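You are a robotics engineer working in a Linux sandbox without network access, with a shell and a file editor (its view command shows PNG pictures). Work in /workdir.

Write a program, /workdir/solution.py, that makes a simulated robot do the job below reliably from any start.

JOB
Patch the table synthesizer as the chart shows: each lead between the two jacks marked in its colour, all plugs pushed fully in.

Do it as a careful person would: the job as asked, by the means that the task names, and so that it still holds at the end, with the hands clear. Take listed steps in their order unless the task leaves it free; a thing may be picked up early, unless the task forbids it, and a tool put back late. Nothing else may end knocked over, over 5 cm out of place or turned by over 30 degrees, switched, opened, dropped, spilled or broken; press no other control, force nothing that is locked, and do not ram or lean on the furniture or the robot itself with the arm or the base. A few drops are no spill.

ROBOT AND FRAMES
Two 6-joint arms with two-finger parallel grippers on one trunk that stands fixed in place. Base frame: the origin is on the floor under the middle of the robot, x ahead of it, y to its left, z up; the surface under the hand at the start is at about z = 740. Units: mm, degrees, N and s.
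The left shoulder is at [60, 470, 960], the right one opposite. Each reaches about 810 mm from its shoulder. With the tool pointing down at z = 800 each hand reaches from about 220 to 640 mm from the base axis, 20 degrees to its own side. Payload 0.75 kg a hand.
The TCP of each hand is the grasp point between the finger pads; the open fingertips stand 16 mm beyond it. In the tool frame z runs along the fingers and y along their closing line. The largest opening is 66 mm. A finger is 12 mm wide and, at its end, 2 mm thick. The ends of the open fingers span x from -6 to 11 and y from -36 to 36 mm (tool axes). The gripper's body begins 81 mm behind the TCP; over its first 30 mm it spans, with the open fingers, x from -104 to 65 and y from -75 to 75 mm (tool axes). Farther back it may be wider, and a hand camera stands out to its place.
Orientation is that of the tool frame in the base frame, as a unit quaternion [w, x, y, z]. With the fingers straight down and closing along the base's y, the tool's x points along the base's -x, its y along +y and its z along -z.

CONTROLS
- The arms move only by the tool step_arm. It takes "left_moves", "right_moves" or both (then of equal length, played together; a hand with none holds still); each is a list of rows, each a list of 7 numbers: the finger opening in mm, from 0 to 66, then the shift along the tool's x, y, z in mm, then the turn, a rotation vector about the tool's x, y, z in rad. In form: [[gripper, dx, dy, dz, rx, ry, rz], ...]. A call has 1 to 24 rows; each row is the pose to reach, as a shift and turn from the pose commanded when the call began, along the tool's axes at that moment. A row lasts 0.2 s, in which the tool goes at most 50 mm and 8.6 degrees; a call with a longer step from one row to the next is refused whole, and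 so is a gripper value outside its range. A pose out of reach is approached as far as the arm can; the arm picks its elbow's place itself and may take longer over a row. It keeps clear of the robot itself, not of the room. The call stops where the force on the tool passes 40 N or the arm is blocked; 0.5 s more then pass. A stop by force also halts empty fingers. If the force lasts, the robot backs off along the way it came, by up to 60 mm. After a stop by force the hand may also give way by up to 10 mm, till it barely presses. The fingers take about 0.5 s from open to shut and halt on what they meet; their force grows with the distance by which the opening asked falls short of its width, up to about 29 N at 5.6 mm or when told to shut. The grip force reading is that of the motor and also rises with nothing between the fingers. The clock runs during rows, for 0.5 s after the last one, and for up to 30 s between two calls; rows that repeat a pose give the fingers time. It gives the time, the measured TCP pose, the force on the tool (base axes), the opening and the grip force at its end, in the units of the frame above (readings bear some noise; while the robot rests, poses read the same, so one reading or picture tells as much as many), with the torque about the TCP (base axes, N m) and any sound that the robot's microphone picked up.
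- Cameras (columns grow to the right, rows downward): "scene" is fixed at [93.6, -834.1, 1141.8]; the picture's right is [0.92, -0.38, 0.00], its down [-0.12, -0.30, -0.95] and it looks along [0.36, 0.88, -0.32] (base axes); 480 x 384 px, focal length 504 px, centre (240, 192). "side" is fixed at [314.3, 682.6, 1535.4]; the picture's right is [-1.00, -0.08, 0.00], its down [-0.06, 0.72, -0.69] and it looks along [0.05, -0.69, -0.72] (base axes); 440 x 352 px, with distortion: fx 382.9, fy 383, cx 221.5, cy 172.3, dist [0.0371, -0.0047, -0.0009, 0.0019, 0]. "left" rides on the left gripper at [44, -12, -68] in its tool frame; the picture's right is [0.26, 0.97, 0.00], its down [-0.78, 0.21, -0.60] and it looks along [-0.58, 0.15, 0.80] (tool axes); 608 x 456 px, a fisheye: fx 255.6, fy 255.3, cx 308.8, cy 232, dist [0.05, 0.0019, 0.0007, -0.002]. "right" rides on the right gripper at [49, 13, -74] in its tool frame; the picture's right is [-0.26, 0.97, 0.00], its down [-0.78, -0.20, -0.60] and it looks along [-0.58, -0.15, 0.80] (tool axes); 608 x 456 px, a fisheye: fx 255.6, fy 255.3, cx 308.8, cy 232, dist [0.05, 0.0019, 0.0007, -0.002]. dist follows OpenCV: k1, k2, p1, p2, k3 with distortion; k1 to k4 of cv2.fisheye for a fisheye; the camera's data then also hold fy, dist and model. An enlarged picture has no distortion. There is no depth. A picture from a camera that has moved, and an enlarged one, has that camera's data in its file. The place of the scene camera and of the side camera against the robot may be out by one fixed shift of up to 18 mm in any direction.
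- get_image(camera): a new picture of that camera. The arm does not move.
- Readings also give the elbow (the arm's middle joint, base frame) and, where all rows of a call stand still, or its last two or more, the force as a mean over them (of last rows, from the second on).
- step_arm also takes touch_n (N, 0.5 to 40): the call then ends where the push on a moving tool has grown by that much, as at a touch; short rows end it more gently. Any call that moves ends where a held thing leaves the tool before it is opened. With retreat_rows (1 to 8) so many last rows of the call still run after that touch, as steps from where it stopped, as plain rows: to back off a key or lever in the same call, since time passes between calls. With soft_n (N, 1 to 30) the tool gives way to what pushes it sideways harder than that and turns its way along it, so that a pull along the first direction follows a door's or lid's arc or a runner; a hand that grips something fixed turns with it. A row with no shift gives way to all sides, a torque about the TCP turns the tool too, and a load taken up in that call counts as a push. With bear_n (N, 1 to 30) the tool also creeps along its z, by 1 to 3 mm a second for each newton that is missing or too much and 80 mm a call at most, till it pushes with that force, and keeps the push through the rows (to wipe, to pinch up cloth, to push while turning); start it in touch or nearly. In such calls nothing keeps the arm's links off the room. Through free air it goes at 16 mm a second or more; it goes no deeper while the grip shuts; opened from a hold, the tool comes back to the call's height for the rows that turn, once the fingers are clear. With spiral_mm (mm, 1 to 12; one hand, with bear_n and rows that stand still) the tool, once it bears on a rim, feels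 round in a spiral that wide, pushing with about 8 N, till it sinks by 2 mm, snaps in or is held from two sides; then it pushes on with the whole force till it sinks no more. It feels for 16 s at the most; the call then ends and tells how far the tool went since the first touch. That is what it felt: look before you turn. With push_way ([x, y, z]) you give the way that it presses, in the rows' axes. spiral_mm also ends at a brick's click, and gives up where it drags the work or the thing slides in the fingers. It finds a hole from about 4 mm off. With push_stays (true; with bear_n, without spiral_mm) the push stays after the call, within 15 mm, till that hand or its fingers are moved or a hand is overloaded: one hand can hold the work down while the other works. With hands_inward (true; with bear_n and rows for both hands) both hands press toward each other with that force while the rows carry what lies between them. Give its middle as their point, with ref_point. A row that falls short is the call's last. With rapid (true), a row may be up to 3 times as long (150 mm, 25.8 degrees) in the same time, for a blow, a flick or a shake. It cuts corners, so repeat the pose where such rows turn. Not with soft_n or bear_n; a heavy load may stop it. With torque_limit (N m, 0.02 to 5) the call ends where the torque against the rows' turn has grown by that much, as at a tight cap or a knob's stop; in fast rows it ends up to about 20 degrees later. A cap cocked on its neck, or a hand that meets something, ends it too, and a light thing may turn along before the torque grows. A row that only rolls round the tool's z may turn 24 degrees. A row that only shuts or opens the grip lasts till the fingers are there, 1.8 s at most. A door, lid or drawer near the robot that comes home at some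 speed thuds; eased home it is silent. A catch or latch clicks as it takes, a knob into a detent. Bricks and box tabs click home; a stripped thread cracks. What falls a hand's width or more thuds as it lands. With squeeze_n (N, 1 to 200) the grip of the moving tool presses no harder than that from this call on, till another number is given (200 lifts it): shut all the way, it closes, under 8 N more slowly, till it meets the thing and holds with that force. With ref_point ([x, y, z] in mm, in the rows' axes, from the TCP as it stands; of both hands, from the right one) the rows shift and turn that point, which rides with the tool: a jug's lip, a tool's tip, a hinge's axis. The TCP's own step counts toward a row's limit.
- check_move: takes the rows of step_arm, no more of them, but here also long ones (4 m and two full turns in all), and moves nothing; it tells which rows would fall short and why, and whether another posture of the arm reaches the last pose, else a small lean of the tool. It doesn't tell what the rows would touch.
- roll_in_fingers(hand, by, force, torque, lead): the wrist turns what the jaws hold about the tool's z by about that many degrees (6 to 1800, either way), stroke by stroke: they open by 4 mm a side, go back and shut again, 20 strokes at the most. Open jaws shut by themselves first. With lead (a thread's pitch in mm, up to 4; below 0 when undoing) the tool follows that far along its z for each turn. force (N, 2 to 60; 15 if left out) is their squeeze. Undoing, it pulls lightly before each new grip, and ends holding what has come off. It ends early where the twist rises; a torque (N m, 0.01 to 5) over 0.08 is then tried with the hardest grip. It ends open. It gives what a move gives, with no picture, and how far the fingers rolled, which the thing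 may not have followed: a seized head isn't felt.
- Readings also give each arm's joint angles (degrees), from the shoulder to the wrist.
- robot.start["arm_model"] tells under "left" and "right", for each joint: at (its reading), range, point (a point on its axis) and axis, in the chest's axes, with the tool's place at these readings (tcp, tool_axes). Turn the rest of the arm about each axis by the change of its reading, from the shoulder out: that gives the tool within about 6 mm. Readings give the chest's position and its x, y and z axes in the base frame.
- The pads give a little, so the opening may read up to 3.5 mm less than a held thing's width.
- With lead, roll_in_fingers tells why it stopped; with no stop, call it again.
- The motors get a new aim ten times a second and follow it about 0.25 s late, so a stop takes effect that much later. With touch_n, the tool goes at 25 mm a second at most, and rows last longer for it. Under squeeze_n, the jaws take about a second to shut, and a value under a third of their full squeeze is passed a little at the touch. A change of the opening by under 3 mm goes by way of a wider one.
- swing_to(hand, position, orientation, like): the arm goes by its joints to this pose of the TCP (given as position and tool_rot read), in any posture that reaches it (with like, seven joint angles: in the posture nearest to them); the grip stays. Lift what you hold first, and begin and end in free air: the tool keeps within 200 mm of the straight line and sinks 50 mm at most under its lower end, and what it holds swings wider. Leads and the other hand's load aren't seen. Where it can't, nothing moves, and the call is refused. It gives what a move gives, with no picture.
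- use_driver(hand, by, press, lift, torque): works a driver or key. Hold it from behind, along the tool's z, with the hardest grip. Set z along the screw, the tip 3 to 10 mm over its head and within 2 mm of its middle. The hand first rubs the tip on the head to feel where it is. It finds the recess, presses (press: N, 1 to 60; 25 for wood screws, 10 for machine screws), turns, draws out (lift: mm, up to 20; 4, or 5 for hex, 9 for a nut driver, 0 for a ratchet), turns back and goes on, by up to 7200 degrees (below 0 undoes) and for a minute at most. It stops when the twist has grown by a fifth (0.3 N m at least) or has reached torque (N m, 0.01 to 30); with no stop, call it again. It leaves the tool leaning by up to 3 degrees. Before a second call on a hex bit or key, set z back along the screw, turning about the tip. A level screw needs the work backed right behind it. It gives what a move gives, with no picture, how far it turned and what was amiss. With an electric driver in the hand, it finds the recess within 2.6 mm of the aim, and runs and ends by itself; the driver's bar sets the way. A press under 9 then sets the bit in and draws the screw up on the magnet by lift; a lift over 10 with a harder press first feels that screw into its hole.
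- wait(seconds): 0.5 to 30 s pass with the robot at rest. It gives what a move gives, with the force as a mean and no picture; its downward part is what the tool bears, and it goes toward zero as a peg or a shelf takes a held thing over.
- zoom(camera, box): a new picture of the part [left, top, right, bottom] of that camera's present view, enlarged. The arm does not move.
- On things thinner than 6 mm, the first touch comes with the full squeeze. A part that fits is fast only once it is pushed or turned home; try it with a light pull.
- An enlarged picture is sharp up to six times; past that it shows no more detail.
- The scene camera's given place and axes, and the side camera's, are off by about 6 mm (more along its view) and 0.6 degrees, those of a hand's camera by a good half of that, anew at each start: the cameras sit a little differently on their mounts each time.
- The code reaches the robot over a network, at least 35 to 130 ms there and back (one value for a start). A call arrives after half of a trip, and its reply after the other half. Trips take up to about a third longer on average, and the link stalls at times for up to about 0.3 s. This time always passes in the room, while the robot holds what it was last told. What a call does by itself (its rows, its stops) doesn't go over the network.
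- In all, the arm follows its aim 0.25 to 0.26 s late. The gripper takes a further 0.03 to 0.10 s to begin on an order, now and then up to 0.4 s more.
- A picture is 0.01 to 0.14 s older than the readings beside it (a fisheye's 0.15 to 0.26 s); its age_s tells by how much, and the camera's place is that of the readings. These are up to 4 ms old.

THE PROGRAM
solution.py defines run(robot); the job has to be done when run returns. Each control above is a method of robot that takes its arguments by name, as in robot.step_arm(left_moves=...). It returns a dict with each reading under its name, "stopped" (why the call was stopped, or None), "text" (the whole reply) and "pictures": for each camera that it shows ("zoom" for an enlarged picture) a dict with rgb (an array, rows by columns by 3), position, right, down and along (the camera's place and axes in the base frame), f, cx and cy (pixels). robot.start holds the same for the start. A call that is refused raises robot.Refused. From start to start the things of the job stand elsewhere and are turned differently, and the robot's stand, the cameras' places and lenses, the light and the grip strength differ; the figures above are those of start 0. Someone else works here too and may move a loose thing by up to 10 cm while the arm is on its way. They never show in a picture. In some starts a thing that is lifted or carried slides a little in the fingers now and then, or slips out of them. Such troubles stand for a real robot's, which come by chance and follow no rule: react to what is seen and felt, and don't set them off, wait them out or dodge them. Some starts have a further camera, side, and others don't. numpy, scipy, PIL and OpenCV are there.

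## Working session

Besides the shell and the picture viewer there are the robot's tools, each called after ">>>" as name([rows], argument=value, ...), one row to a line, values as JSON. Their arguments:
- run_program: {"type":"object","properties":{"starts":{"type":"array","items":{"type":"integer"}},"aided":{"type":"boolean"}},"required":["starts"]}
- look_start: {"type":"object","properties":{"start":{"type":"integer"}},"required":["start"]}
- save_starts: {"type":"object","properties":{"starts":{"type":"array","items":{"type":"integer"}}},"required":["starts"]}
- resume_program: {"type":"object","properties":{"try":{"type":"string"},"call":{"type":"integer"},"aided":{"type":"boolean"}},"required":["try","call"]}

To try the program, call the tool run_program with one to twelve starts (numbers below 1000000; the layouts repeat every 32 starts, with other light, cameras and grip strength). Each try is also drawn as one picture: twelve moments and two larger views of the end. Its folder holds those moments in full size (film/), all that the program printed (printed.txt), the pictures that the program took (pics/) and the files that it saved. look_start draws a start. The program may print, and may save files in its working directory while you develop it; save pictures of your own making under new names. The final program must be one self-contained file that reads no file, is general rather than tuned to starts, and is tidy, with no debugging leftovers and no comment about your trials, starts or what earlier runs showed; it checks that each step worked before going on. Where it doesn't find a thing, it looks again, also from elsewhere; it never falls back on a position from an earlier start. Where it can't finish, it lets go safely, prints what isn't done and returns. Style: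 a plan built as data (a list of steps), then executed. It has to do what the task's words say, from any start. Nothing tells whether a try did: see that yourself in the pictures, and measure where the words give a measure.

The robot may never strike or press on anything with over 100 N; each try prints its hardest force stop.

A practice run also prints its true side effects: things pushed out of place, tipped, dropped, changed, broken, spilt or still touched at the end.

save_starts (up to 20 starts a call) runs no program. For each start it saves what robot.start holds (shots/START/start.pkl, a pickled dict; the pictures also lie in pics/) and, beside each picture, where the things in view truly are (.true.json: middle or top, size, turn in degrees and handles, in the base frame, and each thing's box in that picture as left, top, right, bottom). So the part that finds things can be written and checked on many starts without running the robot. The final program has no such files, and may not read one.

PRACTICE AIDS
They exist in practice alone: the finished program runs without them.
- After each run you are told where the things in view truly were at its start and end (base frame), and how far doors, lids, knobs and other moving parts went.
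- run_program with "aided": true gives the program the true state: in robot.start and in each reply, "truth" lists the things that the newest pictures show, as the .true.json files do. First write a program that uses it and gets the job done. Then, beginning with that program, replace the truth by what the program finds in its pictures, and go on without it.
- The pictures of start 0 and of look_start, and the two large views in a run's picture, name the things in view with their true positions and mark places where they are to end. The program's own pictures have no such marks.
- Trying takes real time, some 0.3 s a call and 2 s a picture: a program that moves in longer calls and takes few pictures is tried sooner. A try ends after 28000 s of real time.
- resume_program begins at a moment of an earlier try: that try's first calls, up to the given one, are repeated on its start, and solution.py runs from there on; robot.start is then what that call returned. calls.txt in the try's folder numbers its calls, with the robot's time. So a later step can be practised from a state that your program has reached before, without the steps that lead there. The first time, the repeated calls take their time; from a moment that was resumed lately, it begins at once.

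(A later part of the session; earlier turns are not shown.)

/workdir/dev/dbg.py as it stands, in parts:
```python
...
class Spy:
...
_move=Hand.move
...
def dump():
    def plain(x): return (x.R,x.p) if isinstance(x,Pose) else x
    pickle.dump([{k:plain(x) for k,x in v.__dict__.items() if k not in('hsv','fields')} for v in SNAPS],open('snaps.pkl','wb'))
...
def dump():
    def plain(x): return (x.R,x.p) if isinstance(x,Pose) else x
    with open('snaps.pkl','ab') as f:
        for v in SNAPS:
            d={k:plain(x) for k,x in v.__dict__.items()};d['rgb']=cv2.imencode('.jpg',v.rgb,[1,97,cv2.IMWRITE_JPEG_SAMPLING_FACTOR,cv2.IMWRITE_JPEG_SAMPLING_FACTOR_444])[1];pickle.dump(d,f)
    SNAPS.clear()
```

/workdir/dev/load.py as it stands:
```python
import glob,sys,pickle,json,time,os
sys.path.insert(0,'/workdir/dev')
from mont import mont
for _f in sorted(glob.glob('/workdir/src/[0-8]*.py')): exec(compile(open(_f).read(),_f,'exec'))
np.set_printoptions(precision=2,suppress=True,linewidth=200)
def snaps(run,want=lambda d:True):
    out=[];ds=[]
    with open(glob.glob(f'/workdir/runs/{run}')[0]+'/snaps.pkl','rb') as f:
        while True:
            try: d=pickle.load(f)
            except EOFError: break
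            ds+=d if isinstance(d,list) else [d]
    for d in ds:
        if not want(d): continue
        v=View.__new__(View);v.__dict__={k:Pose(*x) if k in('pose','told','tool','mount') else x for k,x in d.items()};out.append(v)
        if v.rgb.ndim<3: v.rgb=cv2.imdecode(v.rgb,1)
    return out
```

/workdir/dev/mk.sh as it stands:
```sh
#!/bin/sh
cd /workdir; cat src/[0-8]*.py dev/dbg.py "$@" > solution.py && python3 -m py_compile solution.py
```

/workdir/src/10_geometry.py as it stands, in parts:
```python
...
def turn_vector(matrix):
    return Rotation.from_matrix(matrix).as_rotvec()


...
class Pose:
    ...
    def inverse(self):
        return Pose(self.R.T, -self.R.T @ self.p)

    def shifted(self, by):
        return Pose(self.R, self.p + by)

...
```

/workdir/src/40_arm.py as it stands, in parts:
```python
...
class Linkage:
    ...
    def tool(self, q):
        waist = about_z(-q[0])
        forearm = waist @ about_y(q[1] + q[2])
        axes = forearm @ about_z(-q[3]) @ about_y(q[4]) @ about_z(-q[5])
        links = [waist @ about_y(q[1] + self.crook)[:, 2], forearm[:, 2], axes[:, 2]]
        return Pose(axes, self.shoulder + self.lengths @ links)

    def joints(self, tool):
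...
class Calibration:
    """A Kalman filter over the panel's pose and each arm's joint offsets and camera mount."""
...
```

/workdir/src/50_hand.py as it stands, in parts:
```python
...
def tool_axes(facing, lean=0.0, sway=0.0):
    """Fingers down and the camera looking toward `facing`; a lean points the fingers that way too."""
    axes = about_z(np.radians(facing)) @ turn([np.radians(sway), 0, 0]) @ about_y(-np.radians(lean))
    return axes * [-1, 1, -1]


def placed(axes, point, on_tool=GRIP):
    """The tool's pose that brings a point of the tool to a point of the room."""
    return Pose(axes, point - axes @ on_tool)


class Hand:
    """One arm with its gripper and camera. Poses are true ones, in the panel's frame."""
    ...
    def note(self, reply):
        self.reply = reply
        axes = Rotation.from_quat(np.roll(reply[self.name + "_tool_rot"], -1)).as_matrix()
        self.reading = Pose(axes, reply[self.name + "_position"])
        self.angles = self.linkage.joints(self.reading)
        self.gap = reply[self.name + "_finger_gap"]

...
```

```bash
cd /workdir && sed -n 93,150p runs/012_start14/log.txt | cut -c1-220 | sed 's/  */ /g'; sed -n 295,316p runs/012_start14/log.txt | cut -c1-220| sed 's/  */ /g'
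```

```text
[62 74.7 132] >> insert [r, Plug([4.9 0.1 9.5] [ 0.7 -0.01 0.71] th45 s0.59), 8]
[63 78.3 141] r move [50.6 27.9 67.4] err [ 0.3 -0.4 -4.8] [-0.3 0.3 -0.1] F [0.1, 1.3, 1.2] gap 10.6 33.5 lag [ 0.1 0.41 0.5 0.23 -0.22 -0.15] ease 25 {'rest': 1, 'pace': 30}
[64 78.3 143] r bearings True [ 0.6 -0.4 0.6] [-0.08 -0.04 0. ] (6, np.float64(1.2))
[65 79.7 148] r move [49.8 28.5 35.7] err [-0.5 0.2 -0.5] [-0.3 -0. -0.3] F [-0.4, 1.0, 1.4] gap 10.6 32.6 lag [-0.06 0.58 0.66 0.22 -0.57 -0.17] ease 22 {'pace': 15, 'rest': 1}
[66 79.7 149] r bearings True [ 0.2 -0.8 0.3] [-0.06 0.01 0.14] (9, np.float64(2.4))
[67 79.7 151] << held_plug [r, 44.8] -> Plug([5. 0.1 9.2] [ 0.7 -0. 0.71] th45 s0.60) cpu 0.22
[68 81.0 154] r move [49.7 28.3 31.5] err [-0.9 -0.1 0.3] [-0.1 -0. 0.1] F [1.1, 0.5, 1.9] gap 10.6 33.3 lag [ 0.19 0.84 0.27 0.13 -0.21 -0.17] ease 21 {'pace': 4}
[69 82.4 157] r move [50.8 28.8 24. ] err [0.2 0.4 2.9] [-0. 0.2 0.1] F [-3.5, -6.2, 3.0] gap 10.6 32.9 lag [ 0.08 1.02 -0.21 0.68 -0.33 -0.84] ease 20 {'pace': 3, 'free': False}
[70 83.7 160] r move [51. 29.3 18.3] err [0.3 0.9 8.1] [-0.2 -0.4 0.3] F [-5.0, -4.5, 9.3] gap 10.6 33.3 lag [-0.05 1.44 0.54 0.28 -0.76 -1.03] ease 20 {'pace': 4, 'free': False}
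[71 85.1 164] r move [52. 29.5 17.7] err [ 1.3 1.1 11.5] [-0. -0.7 0.3] F [-6.7, -9.9, 13.3] gap 10.6 33.5 lag [ 0.17 1.77 0.48 0.12 -0.77 -1.09] ease 20 {'pace': 4, 'free': False}
[72 86.2 167] r move [49.7 27.6 29.9] err [-0.8 -0.7 -6.2] [-0.5 0.4 -0. ] F [0.5, 0.3, -2.7] gap 10.6 33.0 lag [ 0.15 -1.67 -0.25 0.05 0.15 -0.04] ease 21 {'pace': 15, 'rest': 1}
[73 86.2 168] r bearings True [-0. -0.1 -2.1] [-0.07 0.06 -0.02] (9, np.float64(6.5))
[74 86.2 170] << held_plug [r, 44.8] -> Plug([5. 0.1 8.8] [0.68 0.02 0.73] th43 s0.59) cpu 0.21
[75 87.3 172] r move [49.8 29.8 32.5] err [-1.2 1.2 1.7] [0.3 0. 0.1] F [-2.3, -6.3, 0.3] gap 10.6 33.3 lag [ 0.21 0.89 -0.44 -0.1 0.29 0.19] ease 21 {'pace': 4}
[76 88.7 176] r move [50.8 28.5 25. ] err [-0.2 -0. 4.2] [ 0.2 -0.1 0. ] F [-3.9, -5.1, 5.6] gap 10.6 33.3 lag [ 0.17 1.29 0.12 0.11 -0.27 -0.17] ease 20 {'pace': 3, 'free': False}
[77 89.7 178] r move [49.5 27.6 31.1] err [-1.4 -0.8 -4.6] [-0.6 0.4 -0. ] F [-0.9, -0.5, -2.3] gap 10.6 32.9 lag [ 0.18 -1.55 -0.26 0.16 0.01 -0.16] ease 20 {'pace': 15, 'rest': 1}
[78 89.7 180] r bearings True [ 0.3 -0.2 -0.7] [-0.04 -0.02 0.15] (9, np.float64(2.4))
[79 89.7 181] << held_plug [r, 42.8] -> Plug([5.1 0.1 8.6] [0.68 0.02 0.73] th43 s0.62) cpu 0.19
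[80 90.7 184] r move [51.6 28.8 32.2] err [0.5 0.3 1.5] [-0. 0.1 -0.1] F [2.6, 6.5, -0.8] gap 10.6 33.0 lag [ 0.11 -1.25 0.61 0.35 -0.4 -0.33] ease 20 {'pace': 4}
[81 92.1 187] r move [51.4 29.7 25.7] err [0.1 1.2 5. ] [ 0.3 -0.4 0.1] F [-1.0, -1.3, 3.8] gap 10.6 33.1 lag [-0.05 1.18 0.39 -0.13 -0.29 -0.08] ease 20 {'pace': 3, 'free': False}
[82 93.0 190] r move [50.6 28.7 31.4] err [-0.5 0.3 -4.2] [-0.4 0.3 -0.2] F [0.0, 0.8, -2.9] gap 10.6 33.1 lag [ 0.17 -1.69 0.04 0.12 -0.07 -0.1 ] ease 20 {'pace': 15, 'rest': 1}
[83 93.0 192] r bearings True [0.2 0. 0.3] [-0.08 -0.06 0.22] (9, np.float64(2.6))
[84 93.0 193] << held_plug [r, 42.7] -> Plug([5.3 0.2 8.5] [0.65 0.01 0.76] th40 s0.60) cpu 0.20
[85 94.4 196] r move [50.1 28.8 29.2] err [-1.3 0.3 -1.4] [ 0.1 -0.3 -0. ] F [0.2, 2.3, -3.0] gap 10.6 32.7 lag [ 0.28 -1.29 -0.58 -0.54 -0.09 0.62] ease 20 {'pace': 4}
[86 95.5 199] r move [52.3 29.1 25.5] err [0.9 0.5 4.9] [ 0.4 -0.4 -0.2] F [-4.3, -6.9, 2.1] gap 10.6 33.1 lag [ 0.15 1.15 -0.34 -0.14 -0.36 0.25] ease 20 {'pace': 3, 'free': False}
[87 96.5 201] r move [51.4 28.1 35.9] err [ 0.2 -0.4 0.4] [ 0.1 0.2 -0.1] F [2.0, 2.7, -1.5] gap 10.6 33.1 lag [ 0.08 -1.19 -0.39 0.1 0.18 0.01] ease 21 {'pace': 15, 'rest': 1}
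[88 96.5 202] r bearings True [ 0.1 -0.2 -1.5] [-0.18 0.05 -0. ] (9, np.float64(5.2))
[89 96.5 204] << held_plug [r, 40.2] -> Plug([5.3 0.2 8.4] [0.65 0.01 0.76] th40 s0.60) cpu 0.19
[90 97.7 207] r move [52.2 28.4 34. ] err [ 0.9 -0.2 3.5] [0.2 0. 0. ] F [0.4, -0.2, 1.5] gap 10.6 32.6 lag [-0.22 0.99 0.36 0.28 -0.22 -0.31] ease 21 {'pace': 4}
[91 99.3 210] r move [52.3 28.9 25.4] err [0.9 0.3 4.9] [0.4 0. 0.3] F [-0.9, 1.4, 3.7] gap 10.6 33.2 lag [-0.3 1.36 0.17 0.44 0.07 -0.61] ease 20 {'pace': 3, 'free': False}
[91 99.3 210] SETBACK the plug would not go in
[91 99.3 210] >> recover []
[92 100.4 213] r move [53.6 27. 81.6] err [ 1.3 -2. -3.8] [ 0. -0.1 0.2] F [-0.9, -0.4, -1.8] gap 10.6 32.4 lag [ 0.01 -1.2 -1.01 -0.46 0.8 0.41] ease 25 {'squeeze_n': 200}
[93 102.6 220] r move [-105.7 -11.4 42.6] err [0.3 2.6 2.4] [ 0.1 -0.2 -0.1] F [2.0, 6.2, -1.9] gap 10.6 33.1 lag [-0.05 -1.37 0.92 -0.25 -0.12 0.02] ease 32 {'rest': 1, 'pace': 30}
[94 104.1 224] r move [-103.8 -14.7 -23.2] err [ 2.1 -0.6 6.7] [ 0.2 -0.5 0.3] F [0.5, 1.1, 1.2] gap 10.6 33.1 lag [ 0.04 1.66 -0. -0.34 -0.35 -0.3 ] ease 27 {'pace': 15, 'free': False}
[95 105.4 227] r move [-104.1 -15.6 -25.1] err [0. 0. 0.] [0. 0. 0.] F [-0.2, 2.1, 1.9] gap 20.5 0.1 lag [ 0.04 1.62 -0.35 -0.38 0.03 -0.24] ease 27 {'opening': 21}
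[96 107.0 229] r move [-113.9 -17.3 70. ] err [ 0.1 -1.4 1. ] [-0.2 -0.3 -0. ] F [0.2, -0.7, -2.6] gap 20.5 0.1 lag [-0.09 -1.09 -0.55 -0.37 0.12 0.22] ease 36 {'pace': 25}
[96 107.0 229] << recover [] -> None cpu 0.03
[97 107.0 230] >> plug_in [red]
[97 107.0 230] >> search [red, r]
[98 109.0 231] r move [ -62.4 -107.5 159.5] err [ 4.4 -1.3 5.2] [ 0.5 -0.1 -0.1] F [3.0, 5.2, 1.3] gap 65.7 0.1 lag [-0.27 -1.05 0.73 -0.02 -0.45 -0.26] ease 51 {'rest': 1, 'opening': 66}
[99 109.0 233] r bearings True [-0.4 0.4 0. ] [0.08 0.06 0.1 ] (18, np.float64(1.8))
[100 109.0 234] << plugs_near [r, [-86.35 -19.87 -49.5 ], red] -> [Plug([-91.3 -26.4 -32.3] [-0.49 -0.1 -0.86] th-150 s0.91)] cpu 0.17
[100 109.0 235] << grasp [l, Plug([-91.3 -26.4 -32.3] [-0.49 -0.1 -0.86] th-150 s0.91)] -> [2.3, Pose([-88. -24. -24.] z[ 0.21 -0.18 -0.96])] cpu 0.03
[100 109.0 235] << grasp [r, Plug([-91.3 -26.4 -32.3] [-0.49 -0.1 -0.86] th-150 s0.91)] -> [2.3, Pose([-88. -24. -24.] z[ 0.21 -0.18 -0.96])] cpu 0.03
[100 109.0 235] << search [red, r] -> [r, Plug([-91.3 -26.4 -32.3] [-0.49 -0.1 -0.86] th-150 s0.91)] cpu 0.34
[100 109.0 235] >> pick [r, Plug([-91.3 -26.4 -32.3] [-0.49 -0.1 -0.86] th-150 s0.91), red]
[100 109.0 235] << grasp [r, Plug([-91.3 -26.4 -32.3] [-0.49 -0.1 -0.86] th-150 s0.91)] -> [2.3, Pose([-88. -24. -24.] z[ 0.21 -0.18 -0.96])] cpu 0.03
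[101 112.0 237] r move [-96.3 -21.2 -5.1] err [-1.4 -0.3 -1.2] [ 0.3 -0.2 0.3] F [1.5, 1.1, 1.9] gap 31.5 0.1 lag [ 0.27 0.97 -0.21 -0.02 0.38 0.04] ease 23 {'rest': 1, 'opening': 32}
[102 112.0 239] << plugs_near [r, [-91.31 -26.37 -32.3 ], red] -> [Plug([-93.8 -25.3 -30.4] [-0.44 -0.11 -0.89] th-154 s0.91)] cpu 0.20
[102 112.0 239] << grasp [r, Plug([-93.8 -25.3 -30.4] [-0.44 -0.11 -0.89] th-154 s0.91)] -> [0.5, Pose([-91. -24. -21.] z[ 0.28 0. -0.96])] cpu 0.03
[103 113.2 240] r move [-96.2 -26.2 -17.3] err [-0.7 -1.2 -2.1] [-0.3 0.3 -0. ] F [3.4, 5.5, -3.5] gap 20.5 0.0 lag [ 0.13 -1.38 0.36 0.27 -0.28 -0.22] ease 29 {'opening': 21, 'pace': 12}
[104 114.4 241] r move [-90.8 -23.9 -30.9] err [-0.3 1. 1.7] [ 0.2 -0.1 0.2] F [-2.0, -4.0, 1.8] gap 20.5 0.1 lag [ 0.22 0.92 -0.35 0.08 -0.2 -0.14] ease 27 {'pace': 8, 'free': False}
[105 115.3 243] r move [-90. -23.3 -30.7] err [0. 0. 0.] [0. 0. 0.] F [-1.4, -5.3, 1.3] gap 10.6 33.0 lag [ 0.16 0.81 -0.08 0.12 -0.34 -0.27] ease 27 {'opening': 0}
[106 116.3 245] r move [-94.6 -22.4 2.1] err [-1.9 0.9 -1.9] [-0.2 -0.3 -0. ] F [-0.1, -0.6, -2.6] gap 10.6 33.3 lag [ 0.1 -1.49 -0.23 -0.38 0.09 0.46] ease 30 {'pace': 20}
[106 116.3 245] << pick [r, Plug([-91.3 -26.4 -32.3] [-0.49 -0.1 -0.86] th-150 s0.91), red] -> 42.6 cpu 0.28
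[107 116.3 247] << held_plug [r, 42.6] -> Plug([ 6.2 0.3 10.6] [ 0.7 -0. 0.71] th45 s0.51) cpu 0.22
[107 116.3 247] >> insert [r, Plug([ 6.2 0.3 10.6] [ 0.7 -0. 0.71] th45 s0.51), 8]
[221 230.7 554] >> insert [l, Plug([ 5.8 -0.1 11.7] [ 0.6 -0. 0.8] th37 s0.67), 1]
[222 233.1 560] l move [ 18.1 142.2 73. ] err [ 0.3 2.2 -1.2] [-0. 0.2 0.1] F [0.0, 0.3, 2.6] gap 10.6 32.7 lag [ 0.06 0.8 0.16 -0.18 0.01 0.17] ease 18 {'rest': 1, 'pace': 30}
[223 233.1 561] l bearings True [-0.3 -0.3 0.7] [-0.11 0.01 0.06] (10, np.float64(2.4))
[224 234.5 565] l move [ 17.1 139. 37.8] err [-0.8 -0.9 -0.4] [0. 0.3 0.1] F [1.0, -0.1, 1.3] gap 10.6 33.0 lag [ 0.07 0.69 0.52 -0.62 -0.29 0.47] ease 15 {'pace': 15, 'rest': 1}
[225 234.5 567] l bearings True [-0.2 -0.2 0.3] [0.02 0.01 0.04] (11, np.float64(1.0))
[226 234.5 569] << held_plug [l, 36.6] -> Plug([ 5.9 -0.2 11.4] [0.59 0. 0.81] th36 s0.65) cpu 0.21
[227 235.8 572] l move [ 16.3 141.7 31.7] err [-1.7 1.6 -1.3] [0.5 0.3 0.3] F [-1.8, 2.1, 1.3] gap 10.6 32.5 lag [-0.23 0.72 0.34 -0.55 -0.55 0.37] ease 15 {'pace': 4}
[228 237.0 576] l move [ 18.1 140. 25.1] err [ 0. -0. 2.] [ 0.3 0.2 -0. ] F [-1.7, 2.6, 5.8] gap 10.6 32.3 lag [-0.16 0.97 0.69 -1.53 -0.69 1.72] ease 14 {'pace': 3, 'free': False}
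[229 238.3 579] l move [ 20.5 139.2 19.8] err [ 2.3 -0.8 7.7] [ 0.1 -0.4 -0.2] F [-8.0, 6.6, 13.3] gap 10.6 33.0 lag [-0.06 1.6 0.79 -1.41 -0.8 2.06] ease 13 {'pace': 4, 'free': False}
[230 239.5 582] l move [ 21.2 139.1 19.2] err [ 2.9 -0.9 11.2] [ 0.1 -0.8 -0.1] F [-8.3, 8.6, 16.4] gap 10.6 33.3 lag [ 0.15 2.01 0.78 -1.38 -1.13 2.07] ease 13 {'pace': 4, 'free': False}
[231 240.7 585] l move [ 19.9 138.3 40.9] err [ 1.8 -1.6 2.9] [-0.2 -0. 0.1] F [0.5, -0.3, -3.6] gap 10.6 33.0 lag [-0.09 -1.18 -0. -0.46 0.03 0.52] ease 15 {'pace': 15, 'rest': 1}
[232 240.7 587] l bearings True [ 0.1 0. -0.3] [ 0.06 -0.02 -0.05] (11, np.float64(1.1))
[233 240.7 589] << held_plug [l, 35.9] -> Plug([ 5.9 -0.2 11.2] [ 0.62 -0. 0.79] th38 s0.64) cpu 0.23
[234 242.2 592] l move [ 18.7 138.3 36.3] err [ 0.5 -1.6 3.3] [-0.1 -0. 0. ] F [0.6, -1.2, 1.9] gap 10.6 33.3 lag [ 0.09 0.93 0.66 -0.82 -0.4 0.83] ease 15 {'pace': 4}
[235 243.7 597] l move [ 18.3 139.9 25.3] err [0.1 0. 2.3] [-0.1 -0.1 -0.3] F [-1.4, 0.4, 4.9] gap 10.6 33.0 lag [-0.07 1.16 0.21 -0.12 -0.03 0.37] ease 14 {'pace': 3, 'free': False}
[236 245.1 601] l move [ 19.7 139.1 18.9] err [ 1.4 -0.8 6.9] [-0. -0.6 -0.3] F [-9.1, 11.9, 14.4] gap 10.6 32.7 lag [ 0.1 1.61 -0.36 -0.26 -0.53 0.87] ease 14 {'pace': 4, 'free': False}
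[237 246.2 604] TEXT heard: snap
[237 246.2 604] l move [ 19.9 139.4 15.2] err [ 1.6 -0.4 7.2] [-0.2 -0.9 -0.3] F [-9.9, 6.6, 17.0] gap 10.6 33.4 lag [-0.16 1.68 0.19 0.47 -0.49 0.05] ease 13 {'pace': 4, 'free': False}
[237 246.2 604] << insert [l, Plug([ 5.8 -0.1 11.7] [ 0.6 -0. 0.8] th37 s0.67), 1] -> None cpu 0.64
[238 247.2 606] l move [ 18.7 140.4 7.7] err [0. 0. 0.] [0. 0. 0.] F [-0.8, 0.5, 3.9] gap 20.5 0.0 lag [-0.08 0.72 0.21 0.77 -0.11 -0.52] ease 13 {'opening': 21}
[239 248.8 609] l move [-14.7 144.1 89.9] err [ 0.4 0.2 -1. ] [ 0.1 -0.2 -0.2] F [0.3, -0.3, -3.2] gap 20.5 0.1 lag [-0.1 -1.32 -0.49 0.51 0.37 -0.31] ease 21 {'pace': 25}
[239 248.8 609] << plug_in [yellow] -> None cpu 2.08
```

```bash
cd /workdir && grep -n "spiral" -r dev/*.py old/ 2>/dev/null | cut -c1-260; grep -l "spiral" runs/*/calls.txt; cat notes* 2>/dev/null | head -50; ls . old view
```

```text
dev/e2.py:22:        h.play([h.aim]*4,dict(bear_n=15,spiral_mm=3,push_way=[float(x) for x in p.axis]));log('tip',h.pose(tip)-J,h.reply['left_wrist_force'])
.:
__pycache__
dev
old
pics
runs
shots
solution.py
src
start0
view

old:
src1

view:
a.png
b.png
```

```bash
cd /workdir && cat dev/e2.py; grep -i -B3 -A3 "felt\|spiral\|rim\|first touch" runs/00[4-9]*/log.txt runs/00[4-9]*/printed.txt | cut -c1-330 | head -70
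```

```text
def experiment(robot):
    k=which(robot)
    cal,L,R,park=setup(robot);h=L;sync(L);calib(h)
    h.move(looking_at(h,(-50,290,-55),90,0,280),opening=66,rest=1);v=h.picture()
    colour='blue';STATE['tag']=colour
    ps=flat_plugs(v,colour);log([(p.middle,p.axis,p.support) for p in ps])
    p=ps[0]
    pick(h,colour,p,90,-2)
    W=np.array([-71,100,0.]);pivot(h,W,cal)
    J=JACKS[11]
    h.move(placed(tool_axes(0,40),J+[0,0,45]),rest=1);h.take_bearings(h.picture());p=held(h,40)
    A=upright(p,0);tip=p.at(PIN)
    off={14:[0,0,0],2:[0,0,0],29:[0,1.8,0],19:[1.2,0,0]}[k]
    h.move(placed(A,J+off+[0,0,8],tip),rest=1);h.take_bearings(h.picture());held(h,40)
    h.move(placed(A,J+off+[0,0,5],tip),rest=1)
    h.move(placed(A,J+off+[0,0,2],tip),rest=1);held(h,40);watch(cal,J,80)
    if k in(14,19):
        for z in (-1,-4,-7,-10,-13,-15,-17):
            if not h.move(placed(A,J+off+[0,0,z],tip),rest=2): break
            log('tip',h.pose(tip)-J,h.reply.get('left_mean force'))
    else:
        h.play([h.aim]*4,dict(bear_n=15,spiral_mm=3,push_way=[float(x) for x in p.axis]));log('tip',h.pose(tip)-J,h.reply['left_wrist_force'])
    h.take_bearings(h.picture());held(h,40);watch(cal,J,80)
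    if k==19:
        for z in range(-15,0,1):
            h.move(placed(A,J+[0,0,z],tip),rest=2);log('tip',h.pose(tip)-J,h.reply.get('left_mean force'))
        return
    h.move(opening=22,rest=1);held(h,40)
    h.move(h.pose.shifted(h.pose.R@[10,0,-50]),rest=1);h.take_bearings(h.picture());h.picture(J,150);watch(cal,J,80)
    h.move(looking_at(h,(-30,80,0),0,10,300),rest=1,opening=66);h.take_bearings(h.picture());watch(cal,J,400)
```

```bash
cd /workdir && for r in 009_start2 009_start29 010_start2 010_start29; do echo == $r; tail -22 runs/$r/log.txt | cut -c1-300 | sed 's/  */ /g' | grep -v bearings; done
```

```text
== 009_start2
[10 10.9 12] panel [434.43 -8.33 794.95 0.06] [ 48.56 -13.88 -76.53]
[11 13.5 14] l move [-64.2 299.3 136.3] err [-0.3 0. 1.1] [-0.9 0. 0.3] F [4.7, -2.5, 0.8] gap 66.0 0.1 lag [ 0.22 -0.91 0.14 -0.33 0.02 0.69] ease 52 {'opening': 66, 'rest': 1}
[12 13.5 16] [(array([-36.12, 246.04, -49.27]), array([ 0.02, -1. , -0. ]), np.float64(0.98539230074638)), (array([-73.75, 245.18, -49.44]), array([ 0.02, -1. , -0. ]), np.float64(0.9729892137723093))]
[13 15.4 17] l move [-35.8 243.7 -1.8] err [ 0.4 -1.3 -2.6] [ 0. 0.2 -0.1] F [-2.6, 2.2, 0.6] gap 33.9 0.1 lag [ 0.15 0.39 -0.1 -0.66 -0.3 0.38] ease 34 {'opening': 34, 'rest': 1}
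[14 15.4 18] plug [-36.45 245.72 -51.95] [ 0.02 -1. 0.01] 0.9743589743589743
[15 16.6 19] l move [-37.3 243.6 -36.7] err [-0.8 -1.1 -2.7] [-0.1 0.2 -0.4] F [1.8, 0.0, 2.3] gap 33.9 0.1 lag [ 0.11 0.51 0.54 -0.83 -0.1 0.76] ease 28 {'opening': 34, 'rest': 1}
[16 16.6 20] plug [-36.57 245.63 -51.14] [ 0.02 -1. 0.01] 0.9487179487179487
[17 17.8 21] l move [-38.5 245.3 -50.2] err [-1.8 0.7 -0.7] [ 0.2 0.7 -0.3] F [-2.2, 1.0, 5.8] gap 23.7 0.1 lag [-0.17 0.78 0.6 -0.88 -1.02 0.83] ease 27 {'opening': 24, 'pace': 10}
[18 18.8 22] l move [-36.9 245.5 -50.3] err [0. 0. 0.] [0. 0. 0.] F [0.1, 0.6, 12.5] gap 10.5 32.9 lag [ 0.01 0.82 0.47 -0.95 -0.48 0.72] ease 26 {'opening': 0}
[19 20.2 24] l move [-35.2 246.5 37.5] err [ 1.8 1.1 -2.2] [-0.3 0.1 0. ] F [-0.6, 0.2, -2.7] gap 10.5 32.7 lag [ 0.23 -1.64 -0.5 -0.87 0.8 0.83] ease 40 
[21 23.7 31] l move [-82.6 99.9 29.7] err [ 0.4 -0.1 -0.3] [ 0.1 0. -0.2] F [-2.9, 4.3, 1.4] gap 10.5 32.8 lag [ 0.23 0.86 -0.35 -0.52 -0.38 0.08] ease 34 {'rest': 1}
[24 25.2 35] l move [-81.6 99.5 29.9] err [0. 0. 0.] [0. 0. 0.] F [-2.3, 4.0, 0.8] gap 11.1 8.7 lag [ 0.18 0.81 -0.26 -0.35 -0.43 -0.07] ease 34 {'squeeze_n': 8, 'rest': 1}
[25 27.0 37] l move [-84.6 100.4 5.5] err [-1.6 0.3 -0.5] [ 0.4 -0. -0.1] F [0.7, -0.2, 1.9] gap 11.1 8.7 lag [-0.03 0.88 0.46 -0.44 -0.7 0.21] ease 31 {'pace': 6, 'rest': 1}
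[28 28.4 40] l move [-83.5 100.8 -3.2] err [-0.5 0.7 -0.2] [ 0.3 -0.1 -0.2] F [-2.0, 1.2, 4.1] gap 11.1 8.7 lag [-0.3 0.95 0.37 -0.34 -0.55 0.27] ease 30 {'pace': 6, 'rest': 1}
[31 30.1 44] l move [-81.7 98.1 -9. ] err [-0.8 -1.9 -1. ] [ 0.1 -0.1 -0.1] F [-4.3, 4.4, 2.5] gap 11.4 5.7 lag [-0.44 0.59 -0.05 -0.38 -0.54 0.02] ease 29 {'pace': 6, 'rest': 1}
[34 31.3 48] l move [-79.7 98.7 -13.2] err [-1.7 -1.3 -1.2] [ 0.1 0.1 -0.6] F [-2.5, -1.9, 2.8] gap 11.4 5.5 lag [-0.4 0.82 0.43 -0.52 -0.13 0.17] ease 28 {'pace': 6, 'rest': 1}
[37 32.5 51] l move [-84.5 99.8 -11. ] err [ 0.5 -0.3 -1. ] [ 0.3 0.1 -0.1] F [2.1, -4.1, -3.1] gap 11.4 5.3 lag [ 0.26 -1.61 0.76 -0.68 0.16 0.63] ease 29 {'pace': 6}
[38 33.8 52] l move [-84.8 100.6 -10.7] err [0. 0. 0.] [0. 0. 0.] F [2.9, -5.2, -2.7] gap 10.8 33.3 lag [ 0.21 -1.48 0.52 -0.46 0.19 0.27] ease 29 {'squeeze_n': 200, 'rest': 1}
[39 35.0 54] l move [-85.2 102.2 45.6] err [-0.1 2.2 0.6] [0.1 0.5 0.3] F [-0.3, 0.4, -2.8] gap 10.8 32.9 lag [ 0.05 -1.08 -0.62 -0.16 0.14 0.23] ease 36 {'rest': 1}
[42 36.4 58] l move [-46.3 29.6 34.4] err [ 1.8 1.6 -5.6] [0.2 0.5 0.5] F [-2.9, 5.3, 0.1] gap 10.8 33.1 lag [ 0.17 0.31 -0.25 0.04 0.43 -0.14] ease 27 {'rest': 1}
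== 009_start29
[10 10.3 13] panel [457.93 -90.67 794.93 0.07] [ 47.9 -11.16 -74.61]
[11 13.2 14] l move [-62.6 298.2 138.9] err [-1.4 -0.4 1.8] [-0.9 0.3 0.2] F [4.2, -3.6, 0.7] gap 65.9 0.1 lag [ 0.05 -0.89 0.14 -0.42 -0.13 0.57] ease 39 {'opening': 66, 'rest': 1}
[12 13.2 17] [(array([-53.77, 298.5 , -50.46]), array([ 0.1 , -1. , -0.01]), np.float64(1.0)), (array([-91.54, 295. , -50.4 ]), array([ 0.09, -1. , -0.01]), np.float64(1.0))]
[13 15.0 18] l move [-53.5 300.6 -0.5] err [ 0.2 3.1 -0. ] [ 0. 0.1 -0.3] F [0.8, -0.5, 1.7] gap 34.0 0.1 lag [ 0.14 1.21 -0.02 -0.54 -0.18 0.87] ease 35 {'opening': 34, 'rest': 1}
[14 15.0 19] plug [-53.24 298.23 -52.63] [ 0.09 -1. 0. ] 0.9743589743589743
[15 16.1 19] l move [-53.5 297.2 -34.5] err [-0.3 -0. 0.1] [ 0. 0. -0.1] F [-2.6, 2.4, 1.5] gap 34.0 0.1 lag [ 0.18 0.97 -0.46 -0.53 -0.41 0.34] ease 30 {'opening': 34, 'rest': 1}
[16 16.1 21] plug [-53.11 297.51 -51.45] [ 0.1 -1. 0.01] 0.9743589743589743
[17 17.2 21] l move [-52.4 295.6 -48.4] err [ 0.6 -0.9 1. ] [-0.4 -0.2 -0.1] F [-2.7, 2.4, 2.1] gap 23.9 0.0 lag [ 0.24 1.14 -0.55 -0.7 -0.03 0.52] ease 28 {'opening': 24, 'pace': 10}
[18 18.1 22] l move [-51.8 294.9 -48.7] err [0. 0. 0.] [0. 0. 0.] F [-1.0, 1.5, 1.0] gap 10.6 23.0 lag [ 0.17 1.09 -0.54 -0.53 0.23 0.33] ease 28 {'opening': 0}
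[19 19.2 23] l move [-53.2 296.2 43.1] err [-1.4 1.4 1.8] [-0.2 0. -0.2] F [0.2, 0.5, -2.7] gap 10.6 23.3 lag [ 0.27 -0.8 -0.96 -0.68 0.42 0.57] ease 34 
[21 22.6 30] l move [-82.8 101.4 28.5] err [ 0.1 1.3 -1.5] [ 0.6 -0.3 0. ] F [-2.4, 5.9, 0.7] gap 10.6 23.3 lag [ 0.1 0.75 -0.48 0.01 0.04 -0.43] ease 26 {'rest': 1}
[24 24.0 33] l move [-82.6 101.3 28.5] err [0. 0. 0.] [0. 0. 0.] F [-1.6, 3.0, 0.5] gap 11.0 8.1 lag [ 0.09 0.74 -0.47 0. 0.11 -0.1 ] ease 26 {'squeeze_n': 8, 'rest': 1}
[25 25.6 35] l move [-81.3 102.6 2.8] err [ 1.7 2.5 -3.2] [ 0.7 -0. -0.1] F [-0.8, 1.4, 1.2] gap 11.0 8.2 lag [-0.03 0.56 0.51 -0.28 -0.63 0.47] ease 24 {'pace': 6, 'rest': 1}
[28 26.8 39] l move [-81.3 100.6 1.2] err [1.6 0.5 4.2] [ 0.2 -0.7 -0. ] F [-0.1, 1.7, 5.5] gap 11.2 8.0 lag [ 0.13 1.27 0.5 0.25 -0.84 0.01] ease 24 {'pace': 6, 'rest': 1}
[31 28.1 43] l move [-82.8 97.4 -3.6] err [-1.8 -2.5 4.4] [-0.7 0. -0. ] F [-4.4, 4.8, 6.2] gap 11.4 9.1 lag [-0.39 1.46 -0.49 0.25 -0.23 -0.32] ease 23 {'pace': 6, 'rest': 1}
[34 29.3 46] l move [-80.4 96.7 -8.7] err [-2.5 -3.2 3.3] [-0.2 -0.3 -0.4] F [-5.8, 4.7, 4.7] gap 11.4 9.3 lag [-0.63 1.15 -0.24 -0.27 -0.47 -0.31] ease 22 {'pace': 6, 'rest': 1}
[37 30.1 49] l move [-85.4 101. -14.1] err [-0.3 1. -4.1] [ 0.1 0.3 -0.1] F [3.2, -5.9, -2.8] gap 11.2 8.7 lag [ 0.29 -1.61 0.14 0.38 0.14 0.23] ease 22 {'pace': 6}
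[38 30.9 50] l move [-87. 101.7 -13.9] err [0. 0. 0.] [0. 0. 0.] F [3.8, -6.3, -2.3] gap 10.8 22.5 lag [ 0.16 -1.48 -0.02 0.28 -0.08 -0.16] ease 23 {'squeeze_n': 200, 'rest': 1}
[39 32.0 52] l move [-87. 102. 40.9] err [-1.9 1.9 -4.1] [0.5 0.6 0.1] F [0.5, 0.9, -3.4] gap 10.8 23.2 lag [-0.21 -1.58 -0.7 0.08 0.2 -0.09] ease 28 {'rest': 1}
[42 33.5 56] l move [-52.2 29.8 36.1] err [-4.1 1.7 -3.9] [0.3 0.5 0.1] F [-3.4, 6.9, 0.0] gap 10.8 22.7 lag [-0.4 3.56 -6.28 0.28 2.82 -1.57] ease -5 {'rest': 1}
== 010_start2
[29 30.5 55] l move [-91.1 105.2 -27.3] err [ -3.9 4.9 -12.3] [1.7 1.2 0.2] F [2.7, -2.8, -2.2] gap 11.4 3.4 lag [ 0.15 -2.82 0.56 -0.26 -0.2 0.7 ] ease 30 {'pace': 6}
[30 31.3 57] l move [-91.8 105. -27. ] err [0. 0. 0.] [0. 0. 0.] F [2.3, -4.8, -2.1] gap 10.2 33.0 lag [ 0.01 -2.78 0.51 -0.11 -0.26 0.35] ease 30 {'squeeze_n': 200, 'rest': 1}
[31 32.3 59] l move [-89.1 101. 38.6] err [ -1.9 0.8 -11.4] [1.3 1. 0.3] F [-0.9, 0.2, -2.1] gap 10.2 33.3 lag [-0.23 -3.04 0.19 -0.12 -0.18 -0.04] ease 38 
[32 33.7 62] l move [-50.8 32.7 30.4] err [ -2.8 4.4 -14.6] [1.6 0.1 0.2] F [-0.2, 3.9, 0.1] gap 10.2 32.6 lag [-0.07 -0.43 -0.95 0.02 0.12 -0.58] ease 28 {'rest': 1}
[34 33.7 66] held [ 9.23 0.03 10.98] th 59.8 tip [32.56 0.19 24.58] 0.61 tip in room [-64.87 33.71 0.97] [-0.34 0.03 -0.94]
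[35 35.5 70] l move [-49.1 30.7 30.9] err [-4.2 2.5 -9.5] [ 1.4 0.3 -0.4] F [-1.8, 0.8, 6.0] gap 10.5 32.8 lag [-0.18 0.19 -0.05 -0.59 0.26 0.44] ease 13 {'rest': 1}
[37 35.5 74] held [ 9.3 0.11 10.04] th 70.5 tip [34.75 0.29 19.04] 0.64 tip in room [-58.12 31.65 -0.36] [-0.19 0.03 -0.98]
[38 37.0 76] l move [-42.7 29.4 32.8] err [ 2.2 1.4 -4.6] [ 0.2 0.2 -0.1] F [-1.1, 3.0, 0.2] gap 10.5 33.5 lag [ 0.13 -1.74 -0.64 -0.18 0.16 -0.03] ease 12 {'rest': 1}
[39 38.0 78] l move [-44.9 29.2 32.7] err [-0. 1.1 -1.6] [-0.2 0.2 0.3] F [-0.1, 2.1, -0.7] gap 10.5 32.8 lag [ 0.26 -1.36 -0.65 0.35 0.49 -0.21] ease 13 {'rest': 1}
[40 38.0 80] held [9.47 0.06 9.76] th 71.2 tip [35.02 0.21 18.48] 0.62 tip in room [-54.72 29. 1.36] [-0.2 -0.01 -0.98]
[42 51.3 112] TEXT the left tool went since the first touch: [7.9, 3.9, -23.1] | stopped in row 4 (left hand): it sank and bears again, or is held from two sides; the commanded pose is now the measured one
[42 51.3 112] tip [ 9.96 2.52 -24.32] [0.0, 0.4, 1.8]
[44 51.3 115] held [ 5.27 -0.03 4.53] th 5.8 tip [ 8. -0.06 31.39] 0.28 tip in room [-20.3 31.75 -6.07] [ 0.82 0.02 -0.57]
[46 53.0 119] l move [-35.7 31.5 8.3] err [0. 0. 0.] [0. 0. 0.] F [0.9, 0.1, 0.8] gap 21.6 0.0 lag [-0.03 -0.03 -0.01 0.15 -0.1 -0.12] ease 10 {'opening': 22, 'rest': 1}
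[47 53.0 121] held [13.28 0.85 4.65] th -14.0 tip [ 6.73 0.93 30.84] 0.25 tip in room [-20.12 32.82 -4.46] [ 0.97 0.04 -0.25]
[48 54.6 124] l move [-84.2 32. 20.7] err [ 0.2 2.5 -2.7] [0.1 0.2 0. ] F [1.5, -5.4, -3.3] gap 21.6 0.2 lag [ 0.31 -1.32 -0.15 0.55 0.67 -0.14] ease 14 {'rest': 1}
[52 57.5 130] l move [-61.4 92.9 206. ] err [-1.8 -0.9 -2.2] [-0.3 1. -0.2] F [0.5, 0.0, -2.8] gap 66.0 0.1 lag [-0.03 -1.47 -0.58 -0.51 0.41 0.15] ease 40 {'rest': 1, 'opening': 66}
== 010_start29
[29 30.5 56] l move [-87.9 105.9 -29.1] err [ -0.9 5.6 -14.1] [ 1.5 0. -0.1] F [4.9, -6.3, -2.2] gap 11.6 3.8 lag [ 0.15 -2.64 -0.02 0.23 -0.14 -0.24] ease 20 {'pace': 6}
[30 31.3 57] l move [-88.6 105.7 -29.3] err [0. 0. 0.] [0. 0. 0.] F [3.3, -3.7, -1.5] gap 10.8 22.7 lag [ 0.13 -2.57 -0.18 0.09 0.05 -0.01] ease 20 {'squeeze_n': 200, 'rest': 1}
[31 32.2 58] l move [-91.6 106.3 32.2] err [ -4.4 6. -17.8] [1.7 1.1 0.4] F [-1.4, 1.2, -2.6] gap 10.8 22.7 lag [-0.27 -2.64 -1.41 0.13 0.45 -0.61] ease 26 
[32 33.6 62] l move [-57. 31.6 27.2] err [ -8.9 3.2 -17.7] [ 2.1 0.9 -0.4] F [-7.9, 10.6, 2.1] gap 10.8 22.8 lag [-0.44 -0.07 -1.47 -0.82 0.03 0.18] ease 7 {'rest': 1}
[34 33.6 65] held [ 8.37 0.09 10.35] th 62.3 tip [32.27 0.31 22.9 ] 0.66 tip in room [-71.96 33.2 -0.67] [-0.4 0.05 -0.92]
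[35 35.4 70] l move [-54.4 31.2 19.9] err [ -9.3 1.3 -19.4] [ 1.8 1.2 -0.8] F [-3.3, -5.2, -1.9] gap 10.8 23.2 lag [-0.5 -2.53 -0.4 -1.19 0. 0.39] ease 6 {'rest': 1}
[37 35.4 74] held [9.12 0.3 7.34] th 92.6 tip [36.08 0.8 6.12] 0.57 tip in room [-74.3 33.15 -6.8 ] [-0.52 0.05 -0.85]
[38 36.7 77] l move [-50.8 31.2 25.7] err [ -5.8 1.3 -10.7] [ 1. 0.2 -0. ] F [-3.6, 3.4, 0.1] gap 10.8 22.9 lag [-0.74 -2.23 -0.69 -0.62 -0.04 -0.11] ease 6 {'rest': 1}
[39 37.7 79] l move [-44.6 31.1 26.9] err [ 0.4 1.3 -6.5] [ 0.8 0.2 -0.4] F [-0.7, -0.2, 0.1] gap 10.8 22.9 lag [-0.1 -1.75 -0.82 -0.46 0.07 0.06] ease 6 {'rest': 1}
[40 37.7 81] held [9.06 0.31 7.56] th 90.7 tip [36.05 0.86 7.23] 0.57 tip in room [-63.4 32.22 -0.52] [-0.48 0.03 -0.88]
[42 45.2 99] TEXT the left tool went since the first touch: [6.5, -0.5, -18.2] | stopped in row 4 (left hand): it sank and bears again, or is held from two sides; the commanded pose is now the measured one
[42 45.2 99] tip [ 10.18 -2.81 -22.35] [-1.2, 2.2, 1.9]
[44 45.2 103] held [ 6.1 -0.1 -6.94] th 12.3 tip [11.83 0.09 19.44] 0.28 tip in room [-32.09 25.57 -2.43] [ 0.79 -0.02 -0.61]
[46 46.5 106] l move [-36.1 25.7 9.4] err [0. 0. 0.] [0. 0. 0.] F [-0.3, 1.8, 0.4] gap 21.9 0.2 lag [-0.03 -0.01 0.06 -0.03 -0.04 0.05] ease 2 {'opening': 22, 'rest': 1}
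[47 46.5 107] held [3.13 0.12 6.73] th 58.6 tip [26.17 1.13 20.78] 0.28 tip in room [-37.29 26.02 -15.76] [ 0.1 0.01 -0.99]
[48 47.9 110] l move [-84.5 27.8 18.5] err [ 1. 1.4 -3.5] [0.5 0. 0.4] F [2.2, -8.5, -3.2] gap 21.7 0.2 lag [ 0.29 -1.98 1.04 0.31 -0.1 0.5 ] ease 6 {'rest': 1}
[52 50.8 117] l move [-66.2 100.7 207.2] err [-5.7 9.6 -2.6] [-0.2 0.4 0. ] F [0.6, -1.0, -2.0] gap 65.9 0.0 lag [-0.08 1.12 -4.97 -0.12 2.38 -0.62] ease -7 {'rest': 1, 'opening': 66}
```

```bash
cd /workdir && head -c 1500 runs/012_start14/calls.txt; echo; ls runs/012_start14 runs/011_start14; cat dev/e3.py dev/lagfit4.py; head -5 runs/011_start14/log.txt | cut -c1-600
```

```text
1 2.8 s step_arm
2 4.7 s step_arm
3 4.8 s get_image
4 6.2 s step_arm
5 6.2 s get_image
6 6.3 s zoom
7 9.1 s step_arm
8 9.2 s get_image
9 12.9 s step_arm
10 13.0 s get_image
11 15.8 s step_arm
12 15.8 s get_image
13 18.0 s step_arm
14 18.1 s get_image
15 18.1 s zoom
16 21.3 s step_arm
17 24.7 s step_arm
18 24.7 s get_image
19 26.0 s step_arm
20 26.1 s get_image
21 26.1 s zoom
22 28.9 s step_arm
23 29.0 s get_image
24 32.8 s step_arm
25 32.8 s get_image
26 35.6 s step_arm
27 35.7 s get_image
28 37.9 s step_arm
29 37.9 s get_image
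30 38.0 s zoom
31 42.2 s step_arm
32 42.2 s get_image
33 42.3 s zoom
34 45.0 s step_arm
35 45.1 s zoom
36 46.2 s step_arm
37 47.4 s step_arm
38 48.3 s step_arm
39 49.3 s step_arm
40 52.6 s step_arm
41 52.7 s get_image
42 53.7 s step_arm
43 55.8 s step_arm
44 57.3 s step_arm
45 58.4 s step_arm
46 59.4 s step_arm
47 61.0 s step_arm
48 62.5 s step_arm
49 63.5 s step_arm
50 65.0 s step_arm
51 65.1 s zoom
52 67.1 s step_arm
53 67.1 s get_image
54 67.2 s zoom
55 67.5 s zoom
56 70.4 s step_arm
57 70.5 s zoom
58 71.6 s step_arm
59 72.8 s step_arm
60 73.7 s step_arm
61 74.7 s step_arm
62 74.7 s zoom
63 78.3 s step_arm
64 78.3 s get_image
65 79.7 s step_arm
66 79.8 s get_image
67 79.8 s zoom
68 81.0 s step_arm
69 82.4 s step_arm
70 83.7 s step_arm
71 85.1 s step_arm
72 86.2 s step_arm
73 86.3 s get_image
74 86.4 s zoom
75 87.3 s step_arm
76 88.7 s step_arm
77 89.7 s step_arm
78 89.7 s get_image
79 89.8 s zoom
80 90.7 s step_arm
81 92.1 s step_arm
82 93.0 s step_
runs/011_start14:
calls.txt
film
film.png
lag.pkl
log.txt
pics
printed.txt
snaps.pkl
solution.py

runs/012_start14:
calls.txt
film
film.png
log.txt
pics
printed.txt
snaps.pkl
solution.py
def experiment(robot):
    cal=Calibration();cal.state[:3]=450,0,795
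    H=Hand(robot,'left',cal),Hand(robot,'right',cal);rng=np.random.default_rng(which(robot));D=[]
    def both(goals,pace=42,rest=1):
        rows={}
        for h,g in zip(H,goals):
            got=[];h.play=lambda aims,o:got.extend(aims);_move(h,g,pace=pace,rest=rest);rows[h]=got
        n=max(map(len,rows.values()));kw={}
        for h in H:
            a=rows[h]+rows[h][-1:]*(n-len(rows[h]));st=[h.aim.inverse()@x for x in a]
            kw[h.name+'_moves']=[[float(v) for v in (66,*s.p,*turn_vector(s.R))] for s in st];h.aim=a[-1];rows[h]=a
        r=robot.step_arm(**kw)
        for h in H:
            q0=h.angles;h.note(r);D.append((h.name,q0,np.array([h.linkage.joints(a) for a in rows[h]]),h.angles,(h.aim.R,h.aim.p),r[h.name+'_wrist_force'],r['stopped']))
    for P,f,l in (((-50,130,90),-20,40),((-120,280,30),90,0),((60,200,80),0,40),((130,260,40),70,0)):
        base=[placed(tool_axes(f*h.side,l),np.array(P)*[1,h.side,1]) for h in H]
        both(base)
        for i in range(30):
            if i%6==5: both([h.pose for h in H]);continue
            sc=[25,6,2,3,1][i%6]
            both([b.shifted(rng.uniform(-1,1,3)*sc) for b in base],pace=rng.choice([42,6]))
    pickle.dump((D,robot.start['arm_model']),open('lag.pkl','wb'))
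from load import *
from scipy.optimize import least_squares
allr=[]
for st in (14,2,29):
  D,model=pickle.load(open(f'/workdir/runs/011_start{st}/lag.pkl','rb'))
  for name in ('left','right'):
    L=Linkage(model[name],[0,0,960]);
    if st==14: print(np.degrees(L.limits).tolist())
    d=[x for x in D if x[0]==name][:93]
    def res(p):
        off=Pose().nudged(p[:6]*[1,1,1,.01,.01,.01]);F=np.radians(p[6:12]);out=[]
        for i,x in enumerate(d):
            q=x[1].copy();B=np.radians([0,p[12+i//31*2],p[13+i//31*2],0,0,0])
            for a in x[2]:
                a=L.joints(off@L.tool(a).shifted([-340,0,-1000]) .shifted(off.R.T@[340,0,1000]))
                q=np.clip(q,a-B-F,a-B+F)
            e=L.tool(q).twist_to(L.tool(x[3]));out.append(np.r_[e[:3],np.degrees(e[3:])*4])
        return np.array(out)
    r=least_squares(lambda p:res(p).ravel(),np.r_[np.zeros(6),.15,1,.4,.2,.2,.1,np.zeros(6)],max_nfev=8,diff_step=None,x_scale=0.1)
    e=res(r.x);e[:,3:]/=4
    print(st,name,r.x[:6],r.x[6:12],r.x[12:],'std',e.std(0),'ac',np.array([np.corrcoef(e[1:,k],e[:-1,k])[0,1] for k in range(6)]))
    allr.append(e.reshape(3,31,6)[:,1:].reshape(-1,6,6))
a=np.concatenate(allr)
print(a.std(0))
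```

```bash
cd /workdir && python3 - <<'E'
s=open('dev/dbg.py').read()
s+='''
CALLS=open('calls.pkl','wb')
_play=Hand.play
def play(s,aims,options):
    q0=s.angles;ok=_play(s,aims,options)
    pickle.dump(dict(n=STATE['n'],hand=s.name,q0=q0,q=s.angles,aims=np.array([s.linkage.joints(a) for a in aims]),options=options,opening=s.opening,tag=STATE.get('tag'),by=sys._getframe(3).f_code.co_name,
        reply={k:v for k,v in s.reply.items() if k not in('pictures','truth')}),CALLS);CALLS.flush();return ok
Hand.play=play
'''
open('dev/dbg.py','w').write(s)
E
cat > dev/e4.py <<'E'
def experiment(robot):
    cal=Calibration();cal.state[:3]=450,0,795
    H=Hand(robot,'left',cal),Hand(robot,'right',cal);rng=np.random.default_rng(0);D=[]
    def raw(rows,tag,**o):
        kw={}
        for h in H:
            a=rows[h];st=[h.aim.inverse()@x for x in a]
            kw[h.name+'_moves']=[[float(v) for v in (66,*s.p,*turn_vector(s.R))] if tag!='exact' else [66,0,0,0,0,0,0] for s in st];h.aim=a[-1]
        r=robot.step_arm(**kw,**o);rec(r,rows,tag)
    def rec(r,rows,tag):
        for h in H:
            q0=h.angles;h.note(r);D.append(dict(hand=h.name,tag=tag,q0=q0,q=h.angles,aims=np.array([h.linkage.joints(a) for a in rows[h]]),reply={k:v for k,v in r.items() if k!='pictures'}))
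    def both(goals,tag,pace=42,rest=1):
        rows={}
        for h,g in zip(H,goals):
            got=[];h.play=lambda aims,o:got.extend(aims);_move(h,g,pace=pace,rest=rest);rows[h]=got
        n=max(map(len,rows.values()))
        raw({h:rows[h]+rows[h][-1:]*(n-len(rows[h])) for h in H},tag)
    for P,f,l in (((-50,130,90),-20,40),((120,130,80),-20,40)):
        base=[placed(tool_axes(f*h.side,l),np.array(P)*[1,h.side,1]) for h in H]
        both(base,'go')
        raw({h:[h.reading]*3 for h in H},'centre')
        for i in range(3): rec(robot.wait(seconds=0.5),{h:[h.aim] for h in H},'wait')
        for i in range(8): raw({h:[h.aim]*2 for h in H},'exact')
        for i in range(8): raw({h:[h.aim.shifted([0,0,0.1*(-1)**i])]*2 for h in H},'tiny')
        for i in range(8): raw({h:[h.aim.shifted([0,0,2*(-1)**i])]*2 for h in H},'two')
        for i in range(8): raw({h:[h.aim.shifted([0,0,2*(-1)**i])]*2 for h in H},'touch',touch_n=20)
        for d in [1]*10+[-1]*16: raw({h:[h.linkage.tool(h.linkage.joints(h.aim)+np.radians([0,.25*d,0,0,0,0]))]*2 for h in H},'j2')
    pickle.dump((D,robot.start['arm_model']),open('lag.pkl','wb'))
def run(robot):
    try: experiment(Spy(robot))
    except Exception: print(traceback.format_exc())
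E
sh dev/mk.sh dev/e4.py
```

```text
(no output)
```

>>> run_program(starts=[14])

```text
start 14: the program ran to its end; ended at 124 s after 126 calls; force stops 0; side effects: none; picture: runs/013_start14/film.png
truly, at the start (base frame, mm): red patch lead middle [432.0, -313.0, 744.0]; red plug middle [394.0, -225.0, 746.0], turned -165.0 degrees; red plug middle [429.0, -217.0, 746.0], turned -168.0 degrees; yellow patch lead middle [458.0, 392.0, 745.0]; yellow plug middle [409.0, 316.0, 746.0], turned -39.0 degrees; yellow plug middle [444.0, 298.0, 747.0], turned -28.0 degrees; pink patch lead middle [537.0, 297.0, 743.0]; pink plug middle [580.0, 210.0, 746.0], turned 142.0 degrees; pink plug middle [611.0, 233.0, 746.0], turned -155.0 degrees; green patch lead middle [338.0, -338.0, 743.0]; green plug middle [304.0, -247.0, 746.0], turned 29.0 degrees; green plug middle [342.0, -241.0, 746.0], turned 177.0 degrees; purple patch lead middle [558.0, -352.0, 743.0]; purple plug middle [583.0, -258.0, 746.0], turned 130.0 degrees; purple plug middle [617.0, -275.0, 746.0], turned -5.0 degrees; blue patch lead middle [342.0, 365.0, 743.0]
truly, at the end (base frame, mm): red patch lead middle [432.0, -313.0, 744.0]; red plug middle [394.0, -225.0, 746.0], turned -165.0 degrees; red plug middle [429.0, -217.0, 746.0], turned -168.0 degrees; yellow patch lead middle [458.0, 392.0, 745.0]; yellow plug middle [409.0, 316.0, 746.0], turned -39.0 degrees; yellow plug middle [444.0, 298.0, 747.0], turned -28.0 degrees; pink patch lead middle [537.0, 297.0, 743.0]; pink plug middle [580.0, 210.0, 746.0], turned 142.0 degrees; pink plug middle [611.0, 233.0, 746.0], turned -155.0 degrees; green patch lead middle [338.0, -338.0, 743.0]; green plug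 middle [304.0, -247.0, 746.0], turned 29.0 degrees; green plug middle [342.0, -241.0, 746.0], turned 177.0 degrees; purple patch lead middle [558.0, -352.0, 743.0]; purple plug middle [583.0, -258.0, 746.0], turned 130.0 degrees; purple plug middle [617.0, -275.0, 746.0], turned -5.0 degrees; blue patch lead middle [342.0, 365.0, 743.0]
```

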